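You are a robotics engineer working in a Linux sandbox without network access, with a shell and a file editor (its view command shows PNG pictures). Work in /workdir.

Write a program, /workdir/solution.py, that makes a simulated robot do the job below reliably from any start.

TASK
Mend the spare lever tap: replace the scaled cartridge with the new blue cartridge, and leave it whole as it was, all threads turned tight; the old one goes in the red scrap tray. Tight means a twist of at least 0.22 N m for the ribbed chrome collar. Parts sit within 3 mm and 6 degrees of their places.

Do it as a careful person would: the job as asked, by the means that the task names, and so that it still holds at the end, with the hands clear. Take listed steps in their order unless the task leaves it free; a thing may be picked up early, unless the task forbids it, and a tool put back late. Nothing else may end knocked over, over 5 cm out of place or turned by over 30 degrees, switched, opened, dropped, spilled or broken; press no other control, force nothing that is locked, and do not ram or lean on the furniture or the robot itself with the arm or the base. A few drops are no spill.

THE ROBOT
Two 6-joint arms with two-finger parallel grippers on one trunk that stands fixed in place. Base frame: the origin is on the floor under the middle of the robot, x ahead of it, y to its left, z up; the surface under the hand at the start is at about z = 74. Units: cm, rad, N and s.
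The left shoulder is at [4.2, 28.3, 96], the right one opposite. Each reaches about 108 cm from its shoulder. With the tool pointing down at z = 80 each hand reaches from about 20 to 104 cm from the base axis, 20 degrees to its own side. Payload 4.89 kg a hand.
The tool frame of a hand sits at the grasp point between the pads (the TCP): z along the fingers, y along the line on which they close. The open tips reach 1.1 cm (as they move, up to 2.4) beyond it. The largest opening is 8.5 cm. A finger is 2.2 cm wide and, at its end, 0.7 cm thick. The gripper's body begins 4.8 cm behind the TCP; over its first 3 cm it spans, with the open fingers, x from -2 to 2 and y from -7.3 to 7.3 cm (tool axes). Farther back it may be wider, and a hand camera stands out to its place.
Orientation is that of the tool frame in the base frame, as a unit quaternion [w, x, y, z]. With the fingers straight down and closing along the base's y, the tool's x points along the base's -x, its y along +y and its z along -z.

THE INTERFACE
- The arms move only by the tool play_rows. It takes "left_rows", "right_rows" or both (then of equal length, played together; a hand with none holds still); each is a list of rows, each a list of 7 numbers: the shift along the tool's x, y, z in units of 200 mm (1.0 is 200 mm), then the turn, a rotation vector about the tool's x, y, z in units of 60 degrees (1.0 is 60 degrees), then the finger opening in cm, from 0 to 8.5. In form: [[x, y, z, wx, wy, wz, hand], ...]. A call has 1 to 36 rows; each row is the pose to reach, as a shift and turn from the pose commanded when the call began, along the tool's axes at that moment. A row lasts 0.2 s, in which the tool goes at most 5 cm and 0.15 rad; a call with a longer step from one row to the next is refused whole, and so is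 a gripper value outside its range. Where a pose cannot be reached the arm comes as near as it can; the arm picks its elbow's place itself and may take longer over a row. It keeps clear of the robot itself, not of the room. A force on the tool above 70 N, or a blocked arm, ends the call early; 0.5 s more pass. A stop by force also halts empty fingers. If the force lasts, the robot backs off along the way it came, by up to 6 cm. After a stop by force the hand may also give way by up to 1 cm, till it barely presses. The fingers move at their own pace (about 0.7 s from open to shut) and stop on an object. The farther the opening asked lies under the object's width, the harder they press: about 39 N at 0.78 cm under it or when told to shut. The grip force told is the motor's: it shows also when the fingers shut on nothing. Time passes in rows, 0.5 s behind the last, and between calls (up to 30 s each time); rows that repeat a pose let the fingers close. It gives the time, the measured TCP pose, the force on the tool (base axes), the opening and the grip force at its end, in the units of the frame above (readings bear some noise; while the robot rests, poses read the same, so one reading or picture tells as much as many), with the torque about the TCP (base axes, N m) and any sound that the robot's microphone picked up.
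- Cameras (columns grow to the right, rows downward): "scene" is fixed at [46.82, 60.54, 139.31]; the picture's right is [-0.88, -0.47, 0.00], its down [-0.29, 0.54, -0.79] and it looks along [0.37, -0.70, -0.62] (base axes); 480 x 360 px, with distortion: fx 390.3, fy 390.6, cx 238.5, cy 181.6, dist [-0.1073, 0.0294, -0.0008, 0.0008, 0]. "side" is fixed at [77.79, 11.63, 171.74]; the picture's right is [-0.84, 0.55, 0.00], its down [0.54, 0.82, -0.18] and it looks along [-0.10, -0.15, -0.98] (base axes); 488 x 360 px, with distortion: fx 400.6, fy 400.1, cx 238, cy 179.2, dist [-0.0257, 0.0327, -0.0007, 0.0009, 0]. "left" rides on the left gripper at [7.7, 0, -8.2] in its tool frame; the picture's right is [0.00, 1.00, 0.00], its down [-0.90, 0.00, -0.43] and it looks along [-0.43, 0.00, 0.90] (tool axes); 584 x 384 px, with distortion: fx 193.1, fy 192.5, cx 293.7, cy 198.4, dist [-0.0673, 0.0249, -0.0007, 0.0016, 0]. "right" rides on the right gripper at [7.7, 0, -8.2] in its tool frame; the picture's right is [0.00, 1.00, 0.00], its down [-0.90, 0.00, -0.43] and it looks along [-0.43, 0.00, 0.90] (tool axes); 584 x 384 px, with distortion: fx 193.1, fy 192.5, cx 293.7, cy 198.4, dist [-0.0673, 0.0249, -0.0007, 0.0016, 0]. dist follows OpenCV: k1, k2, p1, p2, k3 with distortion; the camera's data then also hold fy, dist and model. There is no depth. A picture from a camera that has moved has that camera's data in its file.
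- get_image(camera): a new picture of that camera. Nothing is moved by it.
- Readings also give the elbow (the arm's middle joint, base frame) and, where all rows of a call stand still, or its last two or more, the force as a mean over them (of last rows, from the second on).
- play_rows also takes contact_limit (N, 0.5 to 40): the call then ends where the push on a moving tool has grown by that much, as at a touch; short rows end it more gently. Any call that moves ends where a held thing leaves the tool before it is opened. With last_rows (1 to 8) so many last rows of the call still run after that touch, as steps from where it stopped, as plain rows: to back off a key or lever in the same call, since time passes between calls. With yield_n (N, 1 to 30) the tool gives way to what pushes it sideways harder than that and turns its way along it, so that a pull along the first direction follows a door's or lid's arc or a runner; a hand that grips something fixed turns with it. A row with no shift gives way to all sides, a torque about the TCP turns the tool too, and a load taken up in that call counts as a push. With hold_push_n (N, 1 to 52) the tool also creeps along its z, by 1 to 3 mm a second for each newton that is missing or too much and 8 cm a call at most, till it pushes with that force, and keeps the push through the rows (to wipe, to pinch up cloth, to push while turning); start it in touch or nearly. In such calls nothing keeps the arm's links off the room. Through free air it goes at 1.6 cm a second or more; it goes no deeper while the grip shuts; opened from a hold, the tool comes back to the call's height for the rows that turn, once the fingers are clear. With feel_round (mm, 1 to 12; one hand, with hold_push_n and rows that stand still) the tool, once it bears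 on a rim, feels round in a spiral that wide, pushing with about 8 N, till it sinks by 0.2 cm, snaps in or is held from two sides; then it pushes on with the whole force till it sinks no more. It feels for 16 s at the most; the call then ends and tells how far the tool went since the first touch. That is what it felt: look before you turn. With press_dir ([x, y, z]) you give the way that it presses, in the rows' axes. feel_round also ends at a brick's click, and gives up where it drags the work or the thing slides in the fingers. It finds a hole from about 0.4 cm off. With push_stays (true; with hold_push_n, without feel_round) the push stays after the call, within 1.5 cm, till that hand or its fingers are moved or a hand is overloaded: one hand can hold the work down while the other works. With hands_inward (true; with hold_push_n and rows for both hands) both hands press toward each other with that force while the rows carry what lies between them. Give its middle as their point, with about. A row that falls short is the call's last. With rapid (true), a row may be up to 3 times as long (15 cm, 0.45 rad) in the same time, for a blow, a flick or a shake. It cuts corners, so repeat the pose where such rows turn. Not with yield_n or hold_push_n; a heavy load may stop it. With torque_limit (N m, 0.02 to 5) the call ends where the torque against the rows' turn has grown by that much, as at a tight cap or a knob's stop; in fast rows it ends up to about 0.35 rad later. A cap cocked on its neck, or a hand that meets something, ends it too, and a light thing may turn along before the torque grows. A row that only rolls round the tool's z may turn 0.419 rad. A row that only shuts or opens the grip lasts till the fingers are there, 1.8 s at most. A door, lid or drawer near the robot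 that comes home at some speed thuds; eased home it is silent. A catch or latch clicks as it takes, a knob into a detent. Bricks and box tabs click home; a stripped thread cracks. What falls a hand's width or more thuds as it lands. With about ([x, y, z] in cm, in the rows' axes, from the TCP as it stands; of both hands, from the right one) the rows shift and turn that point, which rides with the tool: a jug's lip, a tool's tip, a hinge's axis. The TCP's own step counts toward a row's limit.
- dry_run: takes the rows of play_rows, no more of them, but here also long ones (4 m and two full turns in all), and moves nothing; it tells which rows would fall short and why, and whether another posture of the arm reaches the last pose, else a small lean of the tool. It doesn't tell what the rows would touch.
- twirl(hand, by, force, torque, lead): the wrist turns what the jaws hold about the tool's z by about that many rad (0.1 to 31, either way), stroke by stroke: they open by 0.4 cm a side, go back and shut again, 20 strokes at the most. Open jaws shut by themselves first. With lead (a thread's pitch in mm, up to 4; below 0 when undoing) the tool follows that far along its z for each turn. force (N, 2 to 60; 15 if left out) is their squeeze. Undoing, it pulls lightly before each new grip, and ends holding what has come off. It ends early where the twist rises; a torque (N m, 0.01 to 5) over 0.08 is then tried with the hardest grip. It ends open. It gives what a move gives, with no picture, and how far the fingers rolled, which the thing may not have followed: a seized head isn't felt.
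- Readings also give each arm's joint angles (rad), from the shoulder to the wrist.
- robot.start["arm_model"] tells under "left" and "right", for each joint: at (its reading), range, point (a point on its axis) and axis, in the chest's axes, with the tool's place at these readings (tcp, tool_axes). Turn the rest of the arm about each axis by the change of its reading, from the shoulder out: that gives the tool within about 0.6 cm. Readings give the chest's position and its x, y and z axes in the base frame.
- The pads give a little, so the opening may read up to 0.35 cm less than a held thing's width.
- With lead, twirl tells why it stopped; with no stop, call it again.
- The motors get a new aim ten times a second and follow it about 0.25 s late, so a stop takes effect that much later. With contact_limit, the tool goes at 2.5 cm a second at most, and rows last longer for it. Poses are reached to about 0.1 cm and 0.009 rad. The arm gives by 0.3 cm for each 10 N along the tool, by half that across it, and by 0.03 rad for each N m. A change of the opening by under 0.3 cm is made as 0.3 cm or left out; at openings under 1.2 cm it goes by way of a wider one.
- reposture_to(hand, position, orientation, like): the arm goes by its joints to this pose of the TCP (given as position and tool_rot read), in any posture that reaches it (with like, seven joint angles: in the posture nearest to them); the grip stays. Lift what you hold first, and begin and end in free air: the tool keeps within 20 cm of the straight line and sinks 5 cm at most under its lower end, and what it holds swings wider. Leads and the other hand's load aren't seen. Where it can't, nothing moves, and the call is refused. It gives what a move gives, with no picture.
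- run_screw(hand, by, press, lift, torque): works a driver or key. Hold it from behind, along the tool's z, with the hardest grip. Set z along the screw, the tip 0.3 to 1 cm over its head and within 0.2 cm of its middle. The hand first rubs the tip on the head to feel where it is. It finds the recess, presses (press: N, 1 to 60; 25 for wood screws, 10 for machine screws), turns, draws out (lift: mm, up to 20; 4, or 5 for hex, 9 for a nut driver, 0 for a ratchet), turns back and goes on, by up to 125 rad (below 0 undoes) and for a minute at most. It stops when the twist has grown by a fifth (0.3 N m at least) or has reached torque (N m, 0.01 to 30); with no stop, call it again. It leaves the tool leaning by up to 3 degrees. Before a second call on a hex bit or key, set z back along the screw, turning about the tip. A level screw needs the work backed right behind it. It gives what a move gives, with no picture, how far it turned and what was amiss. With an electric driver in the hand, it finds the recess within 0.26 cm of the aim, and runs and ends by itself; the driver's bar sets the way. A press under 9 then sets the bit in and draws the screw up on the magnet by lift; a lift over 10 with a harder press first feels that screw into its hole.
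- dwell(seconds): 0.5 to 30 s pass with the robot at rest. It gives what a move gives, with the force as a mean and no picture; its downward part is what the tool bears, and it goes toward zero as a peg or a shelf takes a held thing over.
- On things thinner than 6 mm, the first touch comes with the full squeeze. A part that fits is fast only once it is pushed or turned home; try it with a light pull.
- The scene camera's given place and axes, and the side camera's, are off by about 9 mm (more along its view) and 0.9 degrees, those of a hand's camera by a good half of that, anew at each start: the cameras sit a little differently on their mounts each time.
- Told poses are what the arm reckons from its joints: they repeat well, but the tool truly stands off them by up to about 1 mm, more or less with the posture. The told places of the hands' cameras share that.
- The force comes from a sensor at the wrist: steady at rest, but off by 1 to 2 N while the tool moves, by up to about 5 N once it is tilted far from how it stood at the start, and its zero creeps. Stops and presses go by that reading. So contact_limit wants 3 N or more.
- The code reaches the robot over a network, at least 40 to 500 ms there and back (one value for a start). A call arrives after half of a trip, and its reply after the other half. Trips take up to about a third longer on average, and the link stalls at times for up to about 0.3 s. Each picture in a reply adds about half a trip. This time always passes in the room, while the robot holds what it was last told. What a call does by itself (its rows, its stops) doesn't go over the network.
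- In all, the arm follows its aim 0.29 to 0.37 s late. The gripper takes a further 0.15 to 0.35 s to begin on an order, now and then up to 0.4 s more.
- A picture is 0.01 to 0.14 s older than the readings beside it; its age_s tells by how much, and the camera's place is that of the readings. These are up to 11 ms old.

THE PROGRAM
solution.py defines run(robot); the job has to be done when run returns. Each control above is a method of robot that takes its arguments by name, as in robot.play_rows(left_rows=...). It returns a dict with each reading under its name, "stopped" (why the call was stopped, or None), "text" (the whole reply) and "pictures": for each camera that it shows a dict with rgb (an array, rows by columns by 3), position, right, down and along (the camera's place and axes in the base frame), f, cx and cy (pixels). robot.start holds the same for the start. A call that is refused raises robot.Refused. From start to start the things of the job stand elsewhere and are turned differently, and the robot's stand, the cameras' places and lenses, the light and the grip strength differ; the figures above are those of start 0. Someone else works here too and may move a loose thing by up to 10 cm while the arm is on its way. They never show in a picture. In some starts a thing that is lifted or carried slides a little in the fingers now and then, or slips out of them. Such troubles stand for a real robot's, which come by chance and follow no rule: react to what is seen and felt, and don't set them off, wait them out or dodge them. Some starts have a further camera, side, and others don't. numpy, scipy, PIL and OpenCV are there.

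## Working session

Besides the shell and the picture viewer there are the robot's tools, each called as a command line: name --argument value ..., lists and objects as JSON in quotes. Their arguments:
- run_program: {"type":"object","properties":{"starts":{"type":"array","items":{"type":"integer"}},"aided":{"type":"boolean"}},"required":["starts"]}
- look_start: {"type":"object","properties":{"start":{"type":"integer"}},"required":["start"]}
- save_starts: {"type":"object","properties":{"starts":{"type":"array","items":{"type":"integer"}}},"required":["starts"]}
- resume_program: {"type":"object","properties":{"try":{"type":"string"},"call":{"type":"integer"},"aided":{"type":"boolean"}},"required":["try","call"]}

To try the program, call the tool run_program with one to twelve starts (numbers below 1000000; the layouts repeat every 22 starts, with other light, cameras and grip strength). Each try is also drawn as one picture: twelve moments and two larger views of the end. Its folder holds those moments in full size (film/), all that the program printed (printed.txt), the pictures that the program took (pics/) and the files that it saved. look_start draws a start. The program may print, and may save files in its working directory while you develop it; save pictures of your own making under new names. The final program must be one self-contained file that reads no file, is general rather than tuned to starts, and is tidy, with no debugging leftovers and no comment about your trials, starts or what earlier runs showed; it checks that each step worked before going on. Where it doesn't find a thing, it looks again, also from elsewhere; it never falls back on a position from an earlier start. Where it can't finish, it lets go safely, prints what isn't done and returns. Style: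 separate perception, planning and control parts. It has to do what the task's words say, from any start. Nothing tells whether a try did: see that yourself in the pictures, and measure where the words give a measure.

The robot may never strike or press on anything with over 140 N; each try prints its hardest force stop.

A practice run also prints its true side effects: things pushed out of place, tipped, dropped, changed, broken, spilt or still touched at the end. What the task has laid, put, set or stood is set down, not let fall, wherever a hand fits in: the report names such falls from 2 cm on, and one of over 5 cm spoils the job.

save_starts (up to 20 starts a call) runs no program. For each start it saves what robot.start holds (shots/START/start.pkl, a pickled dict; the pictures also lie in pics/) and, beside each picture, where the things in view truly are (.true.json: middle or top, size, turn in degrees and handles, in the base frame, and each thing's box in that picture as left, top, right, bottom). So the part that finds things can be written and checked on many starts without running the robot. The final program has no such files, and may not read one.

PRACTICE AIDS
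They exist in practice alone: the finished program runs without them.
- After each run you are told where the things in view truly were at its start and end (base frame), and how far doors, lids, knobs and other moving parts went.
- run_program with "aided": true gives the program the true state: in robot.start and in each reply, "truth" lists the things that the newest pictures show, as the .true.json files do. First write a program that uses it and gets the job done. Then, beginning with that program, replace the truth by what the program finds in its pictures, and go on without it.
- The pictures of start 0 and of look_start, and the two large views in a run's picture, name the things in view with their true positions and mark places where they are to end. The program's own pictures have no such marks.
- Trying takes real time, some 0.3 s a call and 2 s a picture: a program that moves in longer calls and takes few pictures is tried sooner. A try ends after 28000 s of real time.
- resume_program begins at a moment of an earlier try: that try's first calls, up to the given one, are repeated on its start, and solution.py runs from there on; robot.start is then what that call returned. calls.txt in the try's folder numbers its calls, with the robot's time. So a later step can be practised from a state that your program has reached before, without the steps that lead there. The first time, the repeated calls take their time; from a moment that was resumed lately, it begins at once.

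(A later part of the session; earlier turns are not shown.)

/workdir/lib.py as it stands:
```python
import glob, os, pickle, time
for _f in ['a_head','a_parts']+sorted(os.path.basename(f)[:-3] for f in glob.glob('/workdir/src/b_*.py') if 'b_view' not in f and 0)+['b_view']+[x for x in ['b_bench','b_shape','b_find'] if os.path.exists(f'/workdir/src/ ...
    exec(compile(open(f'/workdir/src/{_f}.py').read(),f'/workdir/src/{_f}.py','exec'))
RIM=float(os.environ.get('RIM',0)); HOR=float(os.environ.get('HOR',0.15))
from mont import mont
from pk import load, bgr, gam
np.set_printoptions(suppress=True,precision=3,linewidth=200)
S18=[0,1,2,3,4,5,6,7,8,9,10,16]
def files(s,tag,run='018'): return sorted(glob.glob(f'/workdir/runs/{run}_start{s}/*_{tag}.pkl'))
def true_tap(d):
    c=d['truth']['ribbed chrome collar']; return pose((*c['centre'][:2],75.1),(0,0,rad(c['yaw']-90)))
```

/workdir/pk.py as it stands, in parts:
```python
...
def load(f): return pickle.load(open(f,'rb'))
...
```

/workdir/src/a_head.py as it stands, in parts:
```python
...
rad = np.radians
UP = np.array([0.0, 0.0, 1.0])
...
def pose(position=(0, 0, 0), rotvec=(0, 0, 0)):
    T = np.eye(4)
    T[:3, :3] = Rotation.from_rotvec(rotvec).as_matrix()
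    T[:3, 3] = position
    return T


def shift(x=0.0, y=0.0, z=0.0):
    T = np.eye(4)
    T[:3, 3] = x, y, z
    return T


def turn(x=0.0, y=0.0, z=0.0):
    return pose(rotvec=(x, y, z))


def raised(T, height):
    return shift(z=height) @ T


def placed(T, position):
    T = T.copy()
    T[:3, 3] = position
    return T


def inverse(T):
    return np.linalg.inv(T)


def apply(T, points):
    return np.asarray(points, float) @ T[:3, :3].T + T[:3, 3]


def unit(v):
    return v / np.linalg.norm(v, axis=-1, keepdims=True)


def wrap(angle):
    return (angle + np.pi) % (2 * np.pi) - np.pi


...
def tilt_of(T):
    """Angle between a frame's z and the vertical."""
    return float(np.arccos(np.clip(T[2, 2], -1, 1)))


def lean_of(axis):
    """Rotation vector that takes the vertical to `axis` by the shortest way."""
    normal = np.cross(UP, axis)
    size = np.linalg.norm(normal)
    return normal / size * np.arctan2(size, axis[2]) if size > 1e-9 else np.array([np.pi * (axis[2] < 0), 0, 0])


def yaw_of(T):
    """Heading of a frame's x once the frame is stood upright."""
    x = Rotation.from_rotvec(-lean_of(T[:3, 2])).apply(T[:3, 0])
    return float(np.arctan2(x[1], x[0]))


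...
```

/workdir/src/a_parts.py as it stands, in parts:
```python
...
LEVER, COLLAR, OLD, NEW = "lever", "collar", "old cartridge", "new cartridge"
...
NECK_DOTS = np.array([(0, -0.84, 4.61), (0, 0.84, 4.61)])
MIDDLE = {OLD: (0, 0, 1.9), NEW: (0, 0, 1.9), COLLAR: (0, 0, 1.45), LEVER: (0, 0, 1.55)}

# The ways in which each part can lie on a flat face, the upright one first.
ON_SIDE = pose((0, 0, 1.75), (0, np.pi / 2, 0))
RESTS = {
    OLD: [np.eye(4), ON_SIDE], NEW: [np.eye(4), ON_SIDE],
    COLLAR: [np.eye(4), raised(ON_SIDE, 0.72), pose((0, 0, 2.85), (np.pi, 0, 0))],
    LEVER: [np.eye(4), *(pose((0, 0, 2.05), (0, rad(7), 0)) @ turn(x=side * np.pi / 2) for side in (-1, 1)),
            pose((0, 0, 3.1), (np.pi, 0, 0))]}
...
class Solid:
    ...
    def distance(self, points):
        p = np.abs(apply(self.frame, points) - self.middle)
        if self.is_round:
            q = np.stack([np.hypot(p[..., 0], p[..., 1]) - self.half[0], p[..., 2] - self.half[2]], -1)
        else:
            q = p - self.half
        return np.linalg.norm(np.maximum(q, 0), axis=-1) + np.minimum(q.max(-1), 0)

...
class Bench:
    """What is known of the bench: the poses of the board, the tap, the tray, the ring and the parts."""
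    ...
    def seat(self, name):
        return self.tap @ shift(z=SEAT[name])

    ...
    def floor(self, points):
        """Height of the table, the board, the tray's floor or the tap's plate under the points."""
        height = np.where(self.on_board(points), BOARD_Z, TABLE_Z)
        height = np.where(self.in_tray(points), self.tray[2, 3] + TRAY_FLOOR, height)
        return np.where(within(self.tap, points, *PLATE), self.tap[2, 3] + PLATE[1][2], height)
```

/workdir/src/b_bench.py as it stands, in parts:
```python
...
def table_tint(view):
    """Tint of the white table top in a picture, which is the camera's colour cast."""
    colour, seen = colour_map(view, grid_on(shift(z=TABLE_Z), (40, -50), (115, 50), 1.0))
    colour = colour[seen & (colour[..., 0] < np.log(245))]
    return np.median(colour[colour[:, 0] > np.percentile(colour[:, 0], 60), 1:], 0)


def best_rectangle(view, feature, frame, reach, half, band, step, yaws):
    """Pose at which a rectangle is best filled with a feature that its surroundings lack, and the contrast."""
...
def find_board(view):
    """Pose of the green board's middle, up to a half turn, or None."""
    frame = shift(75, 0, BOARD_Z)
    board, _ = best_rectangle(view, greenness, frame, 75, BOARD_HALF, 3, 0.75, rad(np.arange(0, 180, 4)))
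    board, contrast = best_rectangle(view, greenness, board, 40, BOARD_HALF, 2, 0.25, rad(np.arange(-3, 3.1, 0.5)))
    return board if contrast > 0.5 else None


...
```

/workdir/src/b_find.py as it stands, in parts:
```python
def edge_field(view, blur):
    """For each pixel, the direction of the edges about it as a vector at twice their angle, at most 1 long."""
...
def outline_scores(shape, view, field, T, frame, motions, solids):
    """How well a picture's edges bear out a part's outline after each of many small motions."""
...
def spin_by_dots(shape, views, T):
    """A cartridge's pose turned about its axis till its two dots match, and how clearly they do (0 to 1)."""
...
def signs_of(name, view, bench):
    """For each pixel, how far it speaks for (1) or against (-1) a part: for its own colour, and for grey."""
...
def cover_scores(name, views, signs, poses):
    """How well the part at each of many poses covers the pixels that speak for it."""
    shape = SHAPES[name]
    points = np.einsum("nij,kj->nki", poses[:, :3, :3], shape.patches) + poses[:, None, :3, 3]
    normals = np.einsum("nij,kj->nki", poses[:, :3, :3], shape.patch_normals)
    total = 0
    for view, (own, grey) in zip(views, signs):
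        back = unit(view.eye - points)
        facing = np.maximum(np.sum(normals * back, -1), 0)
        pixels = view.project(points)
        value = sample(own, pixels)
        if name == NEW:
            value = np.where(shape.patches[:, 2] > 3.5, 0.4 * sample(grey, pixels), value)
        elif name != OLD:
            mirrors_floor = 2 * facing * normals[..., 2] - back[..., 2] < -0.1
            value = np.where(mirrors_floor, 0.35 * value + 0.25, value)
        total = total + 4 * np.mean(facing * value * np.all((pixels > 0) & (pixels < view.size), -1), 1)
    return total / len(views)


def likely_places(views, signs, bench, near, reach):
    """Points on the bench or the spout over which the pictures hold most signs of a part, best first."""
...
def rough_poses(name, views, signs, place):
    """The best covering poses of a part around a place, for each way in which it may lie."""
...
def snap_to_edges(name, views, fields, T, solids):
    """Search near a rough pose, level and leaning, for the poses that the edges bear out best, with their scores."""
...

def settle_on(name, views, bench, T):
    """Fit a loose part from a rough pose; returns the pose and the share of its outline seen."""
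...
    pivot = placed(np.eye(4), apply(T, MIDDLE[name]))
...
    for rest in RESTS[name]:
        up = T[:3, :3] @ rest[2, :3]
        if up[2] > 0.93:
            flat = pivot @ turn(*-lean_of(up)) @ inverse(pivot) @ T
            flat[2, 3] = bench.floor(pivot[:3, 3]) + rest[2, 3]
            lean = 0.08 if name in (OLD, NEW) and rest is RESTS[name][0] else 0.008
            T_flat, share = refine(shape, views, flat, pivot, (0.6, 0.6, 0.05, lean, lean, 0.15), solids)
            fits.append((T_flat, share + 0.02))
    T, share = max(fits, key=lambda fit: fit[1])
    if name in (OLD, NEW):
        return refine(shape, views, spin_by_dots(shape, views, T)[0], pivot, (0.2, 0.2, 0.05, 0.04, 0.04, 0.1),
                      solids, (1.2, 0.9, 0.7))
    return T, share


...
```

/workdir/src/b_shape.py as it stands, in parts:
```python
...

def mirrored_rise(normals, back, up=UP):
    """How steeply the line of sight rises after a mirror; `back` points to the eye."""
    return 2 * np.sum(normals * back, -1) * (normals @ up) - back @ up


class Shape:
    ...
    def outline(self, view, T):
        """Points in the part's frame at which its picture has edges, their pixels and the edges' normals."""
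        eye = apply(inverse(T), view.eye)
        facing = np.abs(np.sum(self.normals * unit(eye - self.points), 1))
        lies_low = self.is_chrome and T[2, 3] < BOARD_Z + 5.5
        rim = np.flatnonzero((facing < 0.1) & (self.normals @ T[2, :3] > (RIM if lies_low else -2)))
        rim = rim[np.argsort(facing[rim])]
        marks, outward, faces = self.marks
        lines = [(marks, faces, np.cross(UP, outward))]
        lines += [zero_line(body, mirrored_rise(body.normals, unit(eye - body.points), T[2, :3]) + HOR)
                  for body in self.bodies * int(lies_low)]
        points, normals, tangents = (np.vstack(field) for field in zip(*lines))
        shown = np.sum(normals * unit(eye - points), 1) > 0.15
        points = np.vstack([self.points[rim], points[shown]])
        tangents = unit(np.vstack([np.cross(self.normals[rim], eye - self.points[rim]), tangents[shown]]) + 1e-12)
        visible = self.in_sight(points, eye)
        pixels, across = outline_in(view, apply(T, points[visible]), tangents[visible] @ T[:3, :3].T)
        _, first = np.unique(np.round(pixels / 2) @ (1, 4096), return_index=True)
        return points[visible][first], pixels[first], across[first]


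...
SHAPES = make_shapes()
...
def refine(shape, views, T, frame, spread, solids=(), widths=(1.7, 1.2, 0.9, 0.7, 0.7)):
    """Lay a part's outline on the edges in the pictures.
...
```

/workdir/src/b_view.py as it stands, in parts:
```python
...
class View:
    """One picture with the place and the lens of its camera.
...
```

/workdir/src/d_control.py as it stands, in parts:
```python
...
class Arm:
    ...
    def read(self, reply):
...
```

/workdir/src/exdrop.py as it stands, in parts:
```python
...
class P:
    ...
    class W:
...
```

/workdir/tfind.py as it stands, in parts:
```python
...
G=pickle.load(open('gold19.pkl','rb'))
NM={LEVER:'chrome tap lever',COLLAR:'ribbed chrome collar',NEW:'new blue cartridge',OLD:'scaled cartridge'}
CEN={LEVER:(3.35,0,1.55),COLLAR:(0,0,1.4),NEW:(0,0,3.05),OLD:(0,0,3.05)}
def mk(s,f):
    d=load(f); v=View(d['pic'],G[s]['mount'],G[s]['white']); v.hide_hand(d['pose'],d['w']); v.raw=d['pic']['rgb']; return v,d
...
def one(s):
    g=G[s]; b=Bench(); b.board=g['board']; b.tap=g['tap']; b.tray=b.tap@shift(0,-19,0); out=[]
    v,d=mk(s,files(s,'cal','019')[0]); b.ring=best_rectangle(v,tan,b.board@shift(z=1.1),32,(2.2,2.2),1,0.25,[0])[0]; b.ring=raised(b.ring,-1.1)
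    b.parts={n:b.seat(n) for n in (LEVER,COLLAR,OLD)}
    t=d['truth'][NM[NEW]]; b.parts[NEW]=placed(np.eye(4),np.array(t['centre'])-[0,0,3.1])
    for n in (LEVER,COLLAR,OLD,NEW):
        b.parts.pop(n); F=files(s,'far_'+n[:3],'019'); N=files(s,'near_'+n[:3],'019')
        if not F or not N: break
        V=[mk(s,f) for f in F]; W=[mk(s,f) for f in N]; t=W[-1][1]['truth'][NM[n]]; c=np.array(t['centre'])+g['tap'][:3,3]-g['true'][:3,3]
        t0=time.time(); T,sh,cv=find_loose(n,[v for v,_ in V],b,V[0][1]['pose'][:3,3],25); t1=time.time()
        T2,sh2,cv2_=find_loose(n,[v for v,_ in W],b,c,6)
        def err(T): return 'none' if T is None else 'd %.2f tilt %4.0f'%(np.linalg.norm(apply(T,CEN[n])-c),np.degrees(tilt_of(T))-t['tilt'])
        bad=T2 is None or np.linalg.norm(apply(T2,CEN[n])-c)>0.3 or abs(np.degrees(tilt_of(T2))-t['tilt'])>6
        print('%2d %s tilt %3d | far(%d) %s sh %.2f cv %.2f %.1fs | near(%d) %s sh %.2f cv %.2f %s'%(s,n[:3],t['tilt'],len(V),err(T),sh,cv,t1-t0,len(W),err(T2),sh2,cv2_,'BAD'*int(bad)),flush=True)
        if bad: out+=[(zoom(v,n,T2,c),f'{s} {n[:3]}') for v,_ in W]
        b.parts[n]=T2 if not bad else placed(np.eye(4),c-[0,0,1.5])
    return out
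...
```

View /workdir/v/b.png

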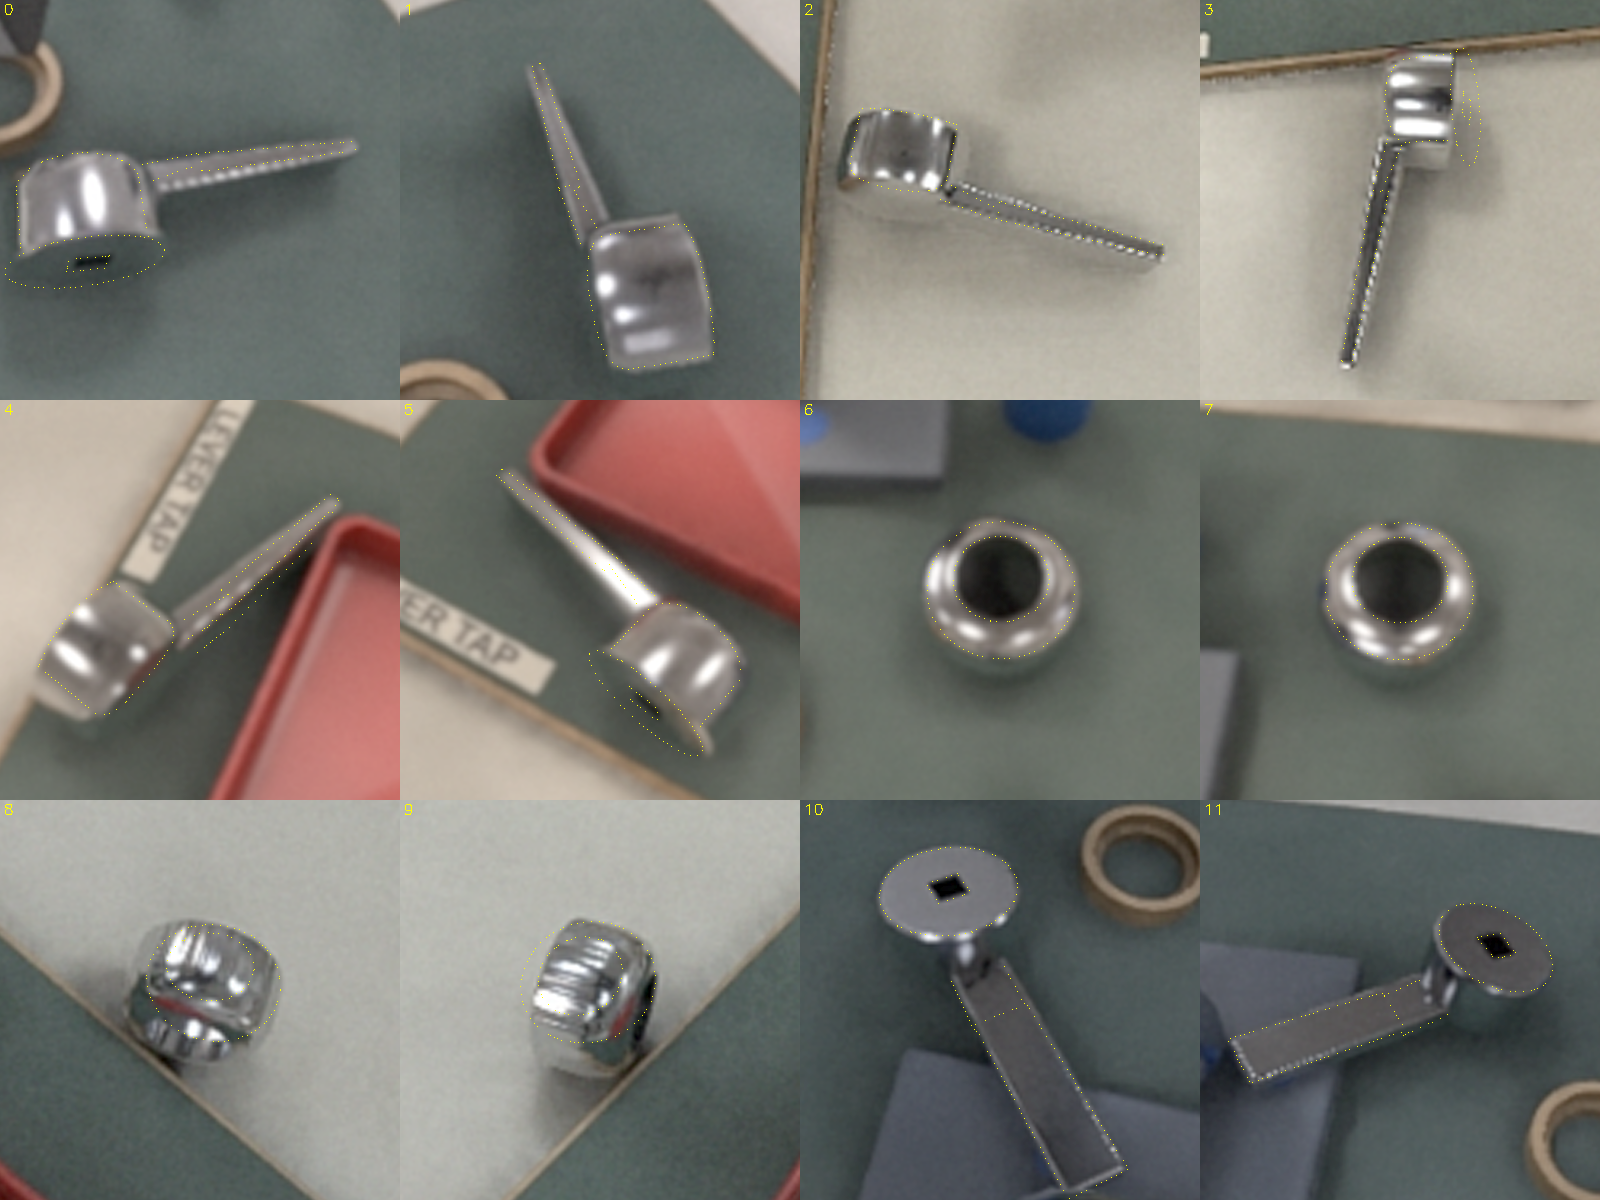

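```bash
cd /workdir; python - <<'E'
s=open('/workdir/src/b_shape.py').read()
s=s.replace('''        rim = np.flatnonzero((facing < 0.1) & (self.normals @ T[2, :3] > (RIM if lies_low else -2)))
''','''        rim = np.flatnonzero(facing < 0.1 * (not lies_low))
''')
s=s.replace('''        lines = [(marks, faces, np.cross(UP, outward))]
''','''        bright = mirrored_rise(faces, unit(eye - marks), T[2, :3]) > (-HOR if lies_low else -2)
        lines = [(marks[bright], faces[bright], np.cross(UP, outward[bright]))]
''')
open('/workdir/src/b_shape.py','w').write(s)
s=open('/workdir/src/b_find.py').read()
a=s.index('def settle_on')
s=s[:a]+'''def can_rest(name, bench, T):
    """Whether a part would stay at a pose: it sinks into nothing, and what it touches lies around its weight."""
    points = apply(T, SHAPES[name].points[::7])
    gaps = np.min([solid.distance(points) for solid in bench.solids(("leaflet", name))], 0)
    if gaps.min() < -0.45 or gaps.min() > 0.3:
        return False
    feet = cv2.convexHull(points[gaps < max(gaps.min(), 0) + 0.3, :2].astype(np.float32))
    return cv2.pointPolygonTest(feet, tuple(map(float, apply(T, WEIGHT[name])[:2])), True) > -0.4


def settle_on(name, views, bench, T):
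    """Fits of a loose part from a rough pose, as it is and laid flat, each with the share of its outline seen."""
    shape, solids = SHAPES[name], bench.solids(("floor", "leaflet", name))
    pivot = placed(np.eye(4), apply(T, MIDDLE[name]))
    fits = [refine(shape, views, T, pivot, (0.4, 0.4, 0.4 if len(views) > 1 else 0.1, 0.12, 0.12, 0.15), solids)]
    for rest in RESTS[name]:
        up = T[:3, :3] @ rest[2, :3]
        if name != LEVER and abs(rest[2, 2]) < 0.5:
            up = unit(UP - T[2, 2] * T[:3, 2] + 1e-9)
        if up[2] > 0.9:
            flat = pivot @ turn(*-lean_of(up)) @ inverse(pivot) @ T
            flat[2, 3] = bench.floor(pivot[:3, 3]) + rest[2, 3]
            lean = 0.08 if name in (OLD, NEW) and rest is RESTS[name][0] else 0.008
            fits.append(refine(shape, views, flat, pivot, (0.6, 0.6, 0.05, lean, lean, 0.15), solids))
    if name in (OLD, NEW):
        fits = [refine(shape, views, spin_by_dots(shape, views, T)[0], pivot, (0.2, 0.2, 0.05, 0.04, 0.04, 0.1),
                       solids, (1.2, 0.9, 0.7)) for T, _ in fits]
    return fits


def find_loose(name, views, bench, near, reach):
    """Search the pictures for a part that lies about; returns its pose, the outline's share and its cover."""
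    signs = [signs_of(name, view, bench) for view in views]
    fields = [edge_field(view, 1.2) for view in views]
    solids = bench.solids(("floor", "leaflet", name))
    rough = [found for place in likely_places(views, signs, bench, near, reach)[:4]
             for found in rough_poses(name, views, signs, place)]
    rough.sort(key=lambda found: -found[0])
    snapped = []
    for cover, start in rough[:12]:
        if cover > 0.4 * rough[0][0] - 0.05:
            level, *leaning = snap_to_edges(name, views, fields, start, solids)
            snapped += [(score + 0.1 * cover, T) for score, T in (level, max(leaning, key=lambda found: found[0]))]
    out = []
    for _, start in sorted(snapped, key=lambda found: -found[0])[:10]:
      for k, (T, share) in enumerate(settle_on(name, views, bench, start)):
        cover = float(cover_scores(name, views, signs, T[None])[0])
        edge = np.mean([outline_scores(SHAPES[name], view, field, T, T, np.zeros((1, 6)), solids) for view, field in zip(views, fields)])
        out.append((T, share, cover, edge, can_rest(name, bench, T), k))
    return out
'''
open('/workdir/src/b_find.py','w').write(s)
s=open('/workdir/src/a_parts.py').read()
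s=s.replace("LEVER: (0, 0, 1.55)}\n","LEVER: (0, 0, 1.55)}\nWEIGHT = {**MIDDLE, LEVER: (0.7, 0, 1.6)}\n")
open('/workdir/src/a_parts.py','w').write(s)
E
cat > t5.py <<'E'
from tfind import *
def one(s):
    g=G[s]; b=Bench(); b.board=g['board']; b.tap=g['tap']; b.tray=b.tap@shift(0,-19,0); out=[]
    v,d=mk(s,files(s,'cal','019')[0]); b.ring=best_rectangle(v,tan,b.board@shift(z=1.1),32,(2.2,2.2),1,0.25,[0])[0]; b.ring=raised(b.ring,-1.1)
    b.parts={n:b.seat(n) for n in (LEVER,COLLAR,OLD)}
    t=d['truth'][NM[NEW]]; b.parts[NEW]=placed(np.eye(4),np.array(t['centre'])-[0,0,3.1])
    for n in (LEVER,COLLAR):
        b.parts.pop(n); F=files(s,'far_'+n[:3],'019'); N=files(s,'near_'+n[:3],'019')
        if not F or not N: break
        V=[mk(s,f) for f in F]; W=[mk(s,f) for f in N]; t=W[-1][1]['truth'][NM[n]]; c=np.array(t['centre'])+g['tap'][:3,3]-g['true'][:3,3]
        for tag,vs in (('far',V),('near',W),('all',V+W)):
            H=find_loose(n,[v for v,_ in vs],b,c,25 if tag=='far' else 6)
            E=[(np.linalg.norm(apply(h[0],CEN[n])-c),np.degrees(tilt_of(h[0]))-t['tilt']) for h in H]
            out.append((s,n,tag,t['tilt'],H,E))
        b.parts[n]=H[int(np.argmin([e[0]+abs(e[1])/20 for e in E]))][0]
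    return out
if __name__=='__main__':
    from multiprocessing import Pool
    cv2.setNumThreads(1)
    R=sum(Pool(2).map(one,sorted(G),1),[]); pickle.dump(R,open('hyp.pkl','wb'))
E
cat > t6.py <<'E'
import pickle,numpy as np,itertools
R=pickle.load(open('hyp.pkl','rb'))
def ev(w,show=False):
    tot=0
    for s,n,tag,tilt,H,E in R:
        sc=[np.dot(w,h[1:]) for h in H]; k=int(np.argmax(sc)); e=E[k]; q=e[0]+abs(e[1])/25; tot+=min(q,1.5)
        b=int(np.argmin([e[0]+abs(e[1])/25 for e in E]))
        if show and q>0.4: print(s,n,tag,tilt,'got',np.round(e,2),np.round(H[k][1:],2),'best',np.round(E[b],2),np.round(H[b][1:],2))
    return tot/len(R)
res=sorted((ev(w),w) for w in itertools.product((0,0.5,1),(0,0.1,0.2,0.35),(0,1,2),(0,0.05,0.1,0.2),(0,0.03,0.06,0.1)))
for r in res[:6]: print(r)
ev(res[0][1],True)
print('sh',np.round(sorted(max(H,key=lambda h:np.dot(res[0][1],h[1:]))[1] for *_,H,E in R),2))
print('edge',np.round(sorted(max(H,key=lambda h:np.dot(res[0][1],h[1:]))[3] for *_,H,E in R),2))
E
export OMP_NUM_THREADS=1; time timeout 575 python t5.py; python t6.py
```

```text
(np.float64(0.17751519560538362), (0.5, 0, 0, 0, 0.03))
(np.float64(0.17751519560538362), (1, 0, 0, 0, 0.06))
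(np.float64(0.17751519560538362), (1, 0, 0, 0.05, 0.06))
(np.float64(0.17751519560538362), (1, 0.1, 0, 0, 0.06))
(np.float64(0.17751519560538362), (1, 0.1, 0, 0.05, 0.06))
(np.float64(0.17899002763743094), (0.5, 0.1, 0, 0, 0.03))
5 collar far 22 got [0.23 4.71] [0.7  0.37 0.71 0.   0.  ] best [0.23 4.71] [0.7  0.37 0.71 0.   0.  ]
6 lever all 177 got [0.4 0.3] [0.72 1.15 0.74 0.   0.  ] best [0.27 2.76] [0.56 1.1  0.68 1.   1.  ]
10 collar near 90 got [  1.52 -89.91] [0.43 0.33 0.2  1.   1.  ] best [ 0.26 -0.16] [0.34 0.53 0.19 1.   1.  ]
10 collar all 90 got [0.42 0.15] [0.46 0.48 0.26 1.   1.  ] best [ 0.25 -0.18] [0.39 0.59 0.18 1.   1.  ]
sh [0.43 0.44 0.45 0.46 0.48 0.48 0.49 0.5  0.5  0.51 0.52 0.52 0.54 0.54
 0.55 0.55 0.55 0.55 0.56 0.56 0.57 0.57 0.57 0.58 0.58 0.58 0.59 0.59
 0.6  0.6  0.61 0.61 0.62 0.62 0.62 0.62 0.63 0.63 0.65 0.65 0.65 0.65
 0.65 0.66 0.66 0.67 0.67 0.68 0.68 0.68 0.7  0.71 0.71 0.71 0.71 0.72
 0.72 0.73 0.74 0.75 0.76 0.77 0.8 ]
edge [0.2  0.26 0.29 0.46 0.46 0.48 0.48 0.51 0.52 0.52 0.55 0.56 0.56 0.57
 0.57 0.57 0.58 0.58 0.58 0.58 0.58 0.58 0.59 0.59 0.59 0.6  0.6  0.6
 0.6  0.6  0.62 0.62 0.62 0.62 0.63 0.65 0.66 0.66 0.66 0.67 0.68 0.69
 0.7  0.7  0.71 0.71 0.71 0.71 0.73 0.73 0.74 0.74 0.75 0.75 0.75 0.76
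 0.77 0.78 0.78 0.78 0.78 0.79 0.8 ]
real	2m30.127s
user	4m41.858s
sys	0m1.886s
```

```bash
cd /workdir; python - <<'E'
s=open('/workdir/src/b_find.py').read()
a=s.index('def can_rest'); b=s.index('def settle_on')
s=s[:a]+s[b:]
a=s.index('    out = []\n    for _, start in sorted')
s=s[:a]+'''    best = -np.inf, None, 0.0
    for _, start in sorted(snapped, key=lambda found: -found[0])[:8]:
        for is_flat, (T, share) in enumerate(settle_on(name, views, bench, start)):
            score = share + 0.2 * cover_scores(name, views, signs, T[None])[0] + 0.06 * is_flat
            best = max(best, (score, T, share), key=lambda found: found[0])
    return best[1:]
'''
s=s.replace("returns its pose, the outline's share and its cover.","returns its pose and the share of its outline seen.")
s=s.replace('''            mirrors_floor = 2 * facing * normals[..., 2] - back[..., 2] < -0.1
            value = np.where(mirrors_floor, 0.35 * value + 0.25, value)''','''            value = np.where(mirrored_rise(normals, back) < HORIZON, 0.35 * value + 0.25, value)''')
open('/workdir/src/b_find.py','w').write(s)
s=open('/workdir/src/a_parts.py').read()
s=s.replace("WEIGHT = {**MIDDLE, LEVER: (0.7, 0, 1.6)}\n","")
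open('/workdir/src/a_parts.py','w').write(s)
s=open('/workdir/src/b_shape.py').read()
s=s.replace("(-HOR if lies_low else -2)","(HORIZON if lies_low else -2)").replace("T[2, :3]) + HOR)","T[2, :3]) - HORIZON)")
s=s.replace('''def mirrored_rise(''','''HORIZON = -0.15


def mirrored_rise(''')
s=s.replace('''        """Points in the part's frame at which its picture has edges, their pixels and the edges' normals."""''','''        """Points in the part's frame at which its picture has edges, their pixels and the edges' normals.

        Chrome that lies on the bench melts into it where it mirrors it, so there its edge is the mirrored horizon.
        """''')
open('/workdir/src/b_shape.py','w').write(s)
s=open('/workdir/lib.py').read()
s=s.replace("RIM=float(os.environ.get('RIM',0)); HOR=float(os.environ.get('HOR',0.15))\n","")
open('/workdir/lib.py','w').write(s)
s=open('/workdir/tfind.py').read()
s=s.replace("T,sh,cv=find_loose(n,[v for v,_ in V],b,V[0][1]['pose'][:3,3],25)","cv=cv2_=0; T,sh=find_loose(n,[v for v,_ in V],b,V[0][1]['pose'][:3,3],25)").replace("T2,sh2,cv2_=","T2,sh2=")
open('/workdir/tfind.py','w').write(s)
E
cat > t7.py <<'E'
from lib import *
for s in range(22):
    st=pickle.load(open(f'shots/{s}/start.pkl','rb')); P=st['pictures']
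    import json
    tr={t['name']:t for f in glob.glob(f'shots/{s}/pics/*.true.json') for t in (lambda j: j if isinstance(j,list) else j.get('things',j))(json.load(open(f)))}
    c=tr['ribbed chrome collar']; true=pose((*c['centre'][:2],75.1),(0,0,rad(c['yaw']-90))); o=[]
    for cam in ('scene','side','left','right'):
        if cam not in P: o.append(cam[:2]+' -'); continue
        v=View(P[cam]); v=View(P[cam],white=table_tint(v)); b=find_board(v)
        if b is None: o.append(cam[:2]+' none'); continue
        e=inverse(true@shift(-2))@b; o.append('%s %.1f %.0f'%(cam[:2],np.hypot(*e[:2,3]),np.degrees(wrap(2*yaw_of(e))/2)))
    print(s,true[:2,3],'%4.0f'%np.degrees(yaw_of(true)),' | '.join(o),np.array(st['left_position']),np.array(st['right_position']))
E
python t7.py
```

```text
0 [76.5  1. ] -180 sc none | si 1.2 0 | le 0.8 -0 | ri 0.8 -0 [ 59.2   21.52 105.21] [ 53.17 -17.72 104.82]
1 [76.5 -9. ] -180 sc 1.1 0 | si 0.8 1 | le 1.8 0 | ri 0.6 0 [ 54.16  14.49 106.29] [ 53.38 -34.98 110.17]
2 [81.5  6. ] -180 sc 0.6 0 | si 1.3 0 | le none | ri 0.7 -1 [ 60.27  36.   105.71] [ 63.22 -26.24 105.28]
3 [86.5  6. ] -180 sc 2.1 -2 | si 2.0 0 | le 2.8 -1 | ri 0.6 0 [ 58.22  24.34 109.65] [ 61.71 -18.81 109.85]
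4 [86.5 -4. ] -180 sc 1.6 0 | si 2.1 0 | le 1.9 -0 | ri 1.0 -0 [ 53.05  18.16 109.78] [ 64.93 -24.64 110.1 ]
5 [76.5  1. ] -180 sc none | si 0.6 1 | le none | ri 1.2 0 [ 57.39  30.76 109.47] [ 53.2  -17.48 111.82]
6 [86.5 -4. ] -180 sc 1.7 1 | si 1.5 -0 | le 0.6 -3 | ri none [ 53.78  25.44 106.02] [ 48.9  -27.41 112.33]
7 [86.5 -9. ] -180 sc 2.0 -1 | si 1.3 1 | le 1.6 -2 | ri none [ 62.33  15.52 104.27] [ 56.64 -30.45 114.14]
8 [81.5 -9. ] -180 sc 1.6 0 | si 2.0 0 | le none | ri 1.0 0 [ 51.64  21.76 108.44] [ 55.98 -30.28 109.7 ]
9 [86.5 -4. ] -180 sc 4.3 0 | si 0.6 1 | le none | ri 0.6 -2 [ 50.88  23.59 110.19] [ 62.31 -22.07 109.17]
10 [76.5  1. ] -180 sc 2.1 -2 | si 1.3 0 | le 1.3 0 | ri 0.9 0 [ 59.57  32.46 108.22] [ 62.52 -24.57 111.37]
11 [81.5 -4. ] -180 sc none | si 0.7 -1 | le 3.2 -1 | ri none [ 56.34  21.1  103.93] [ 52.   -20.91 113.37]
12 [81.5 -9. ] -180 sc 1.0 -1 | si 1.9 1 | le 1.6 -2 | ri 1.6 0 [ 58.31  13.27 107.03] [ 61.78 -34.22 107.26]
13 [86.5 -4. ] -180 sc 2.5 0 | si 1.3 0 | le none | ri 1.4 -2 [ 57.09  27.13 110.58] [ 65.56 -27.37 108.75]
14 [81.5 -9. ] -180 sc 1.8 0 | si 1.1 -1 | le none | ri 0.8 -0 [ 58.84  20.13 107.99] [ 51.2  -22.64 114.14]
15 [86.5 -9. ] -180 sc 1.0 2 | si 2.5 0 | le none | ri 0.8 -0 [ 63.81  22.38 108.64] [ 61.24 -38.96 112.7 ]
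16 [73.5  4. ]    0 sc 0.6 0 | si 1.8 -0 | le 0.7 0 | ri 1.6 1 [ 55.14  26.83 110.55] [ 53.27 -17.47 114.48]
17 [ 76.5 -14. ] -180 sc 2.2 0 | si 1.3 1 | le none | ri 0.8 0 [ 53.94  15.18 107.71] [ 57.86 -32.81 105.49]
18 [76.5 -9. ] -180 sc 2.3 1 | si 1.3 0 | le 0.8 -0 | ri 0.1 -1 [ 54.09  14.78 107.36] [ 61.28 -27.   114.3 ]
19 [76.5  6. ] -180 sc 0.9 -1 | si 0.8 -0 | le 2.2 -0 | ri 0.6 0 [ 48.44  28.28 113.6 ] [ 59.35 -15.83 104.81]
20 [81.5 -9. ] -180 sc 2.0 1 | si 0.6 0 | le 2.0 -0 | ri 0.9 0 [ 54.81  11.56 113.73] [ 58.36 -35.47 104.94]
21 [76.5  1. ] -180 sc none | si 0.6 -2 | le 1.6 -0 | ri none [ 65.67  23.69 107.12] [ 50.27 -24.84 112.72]
```

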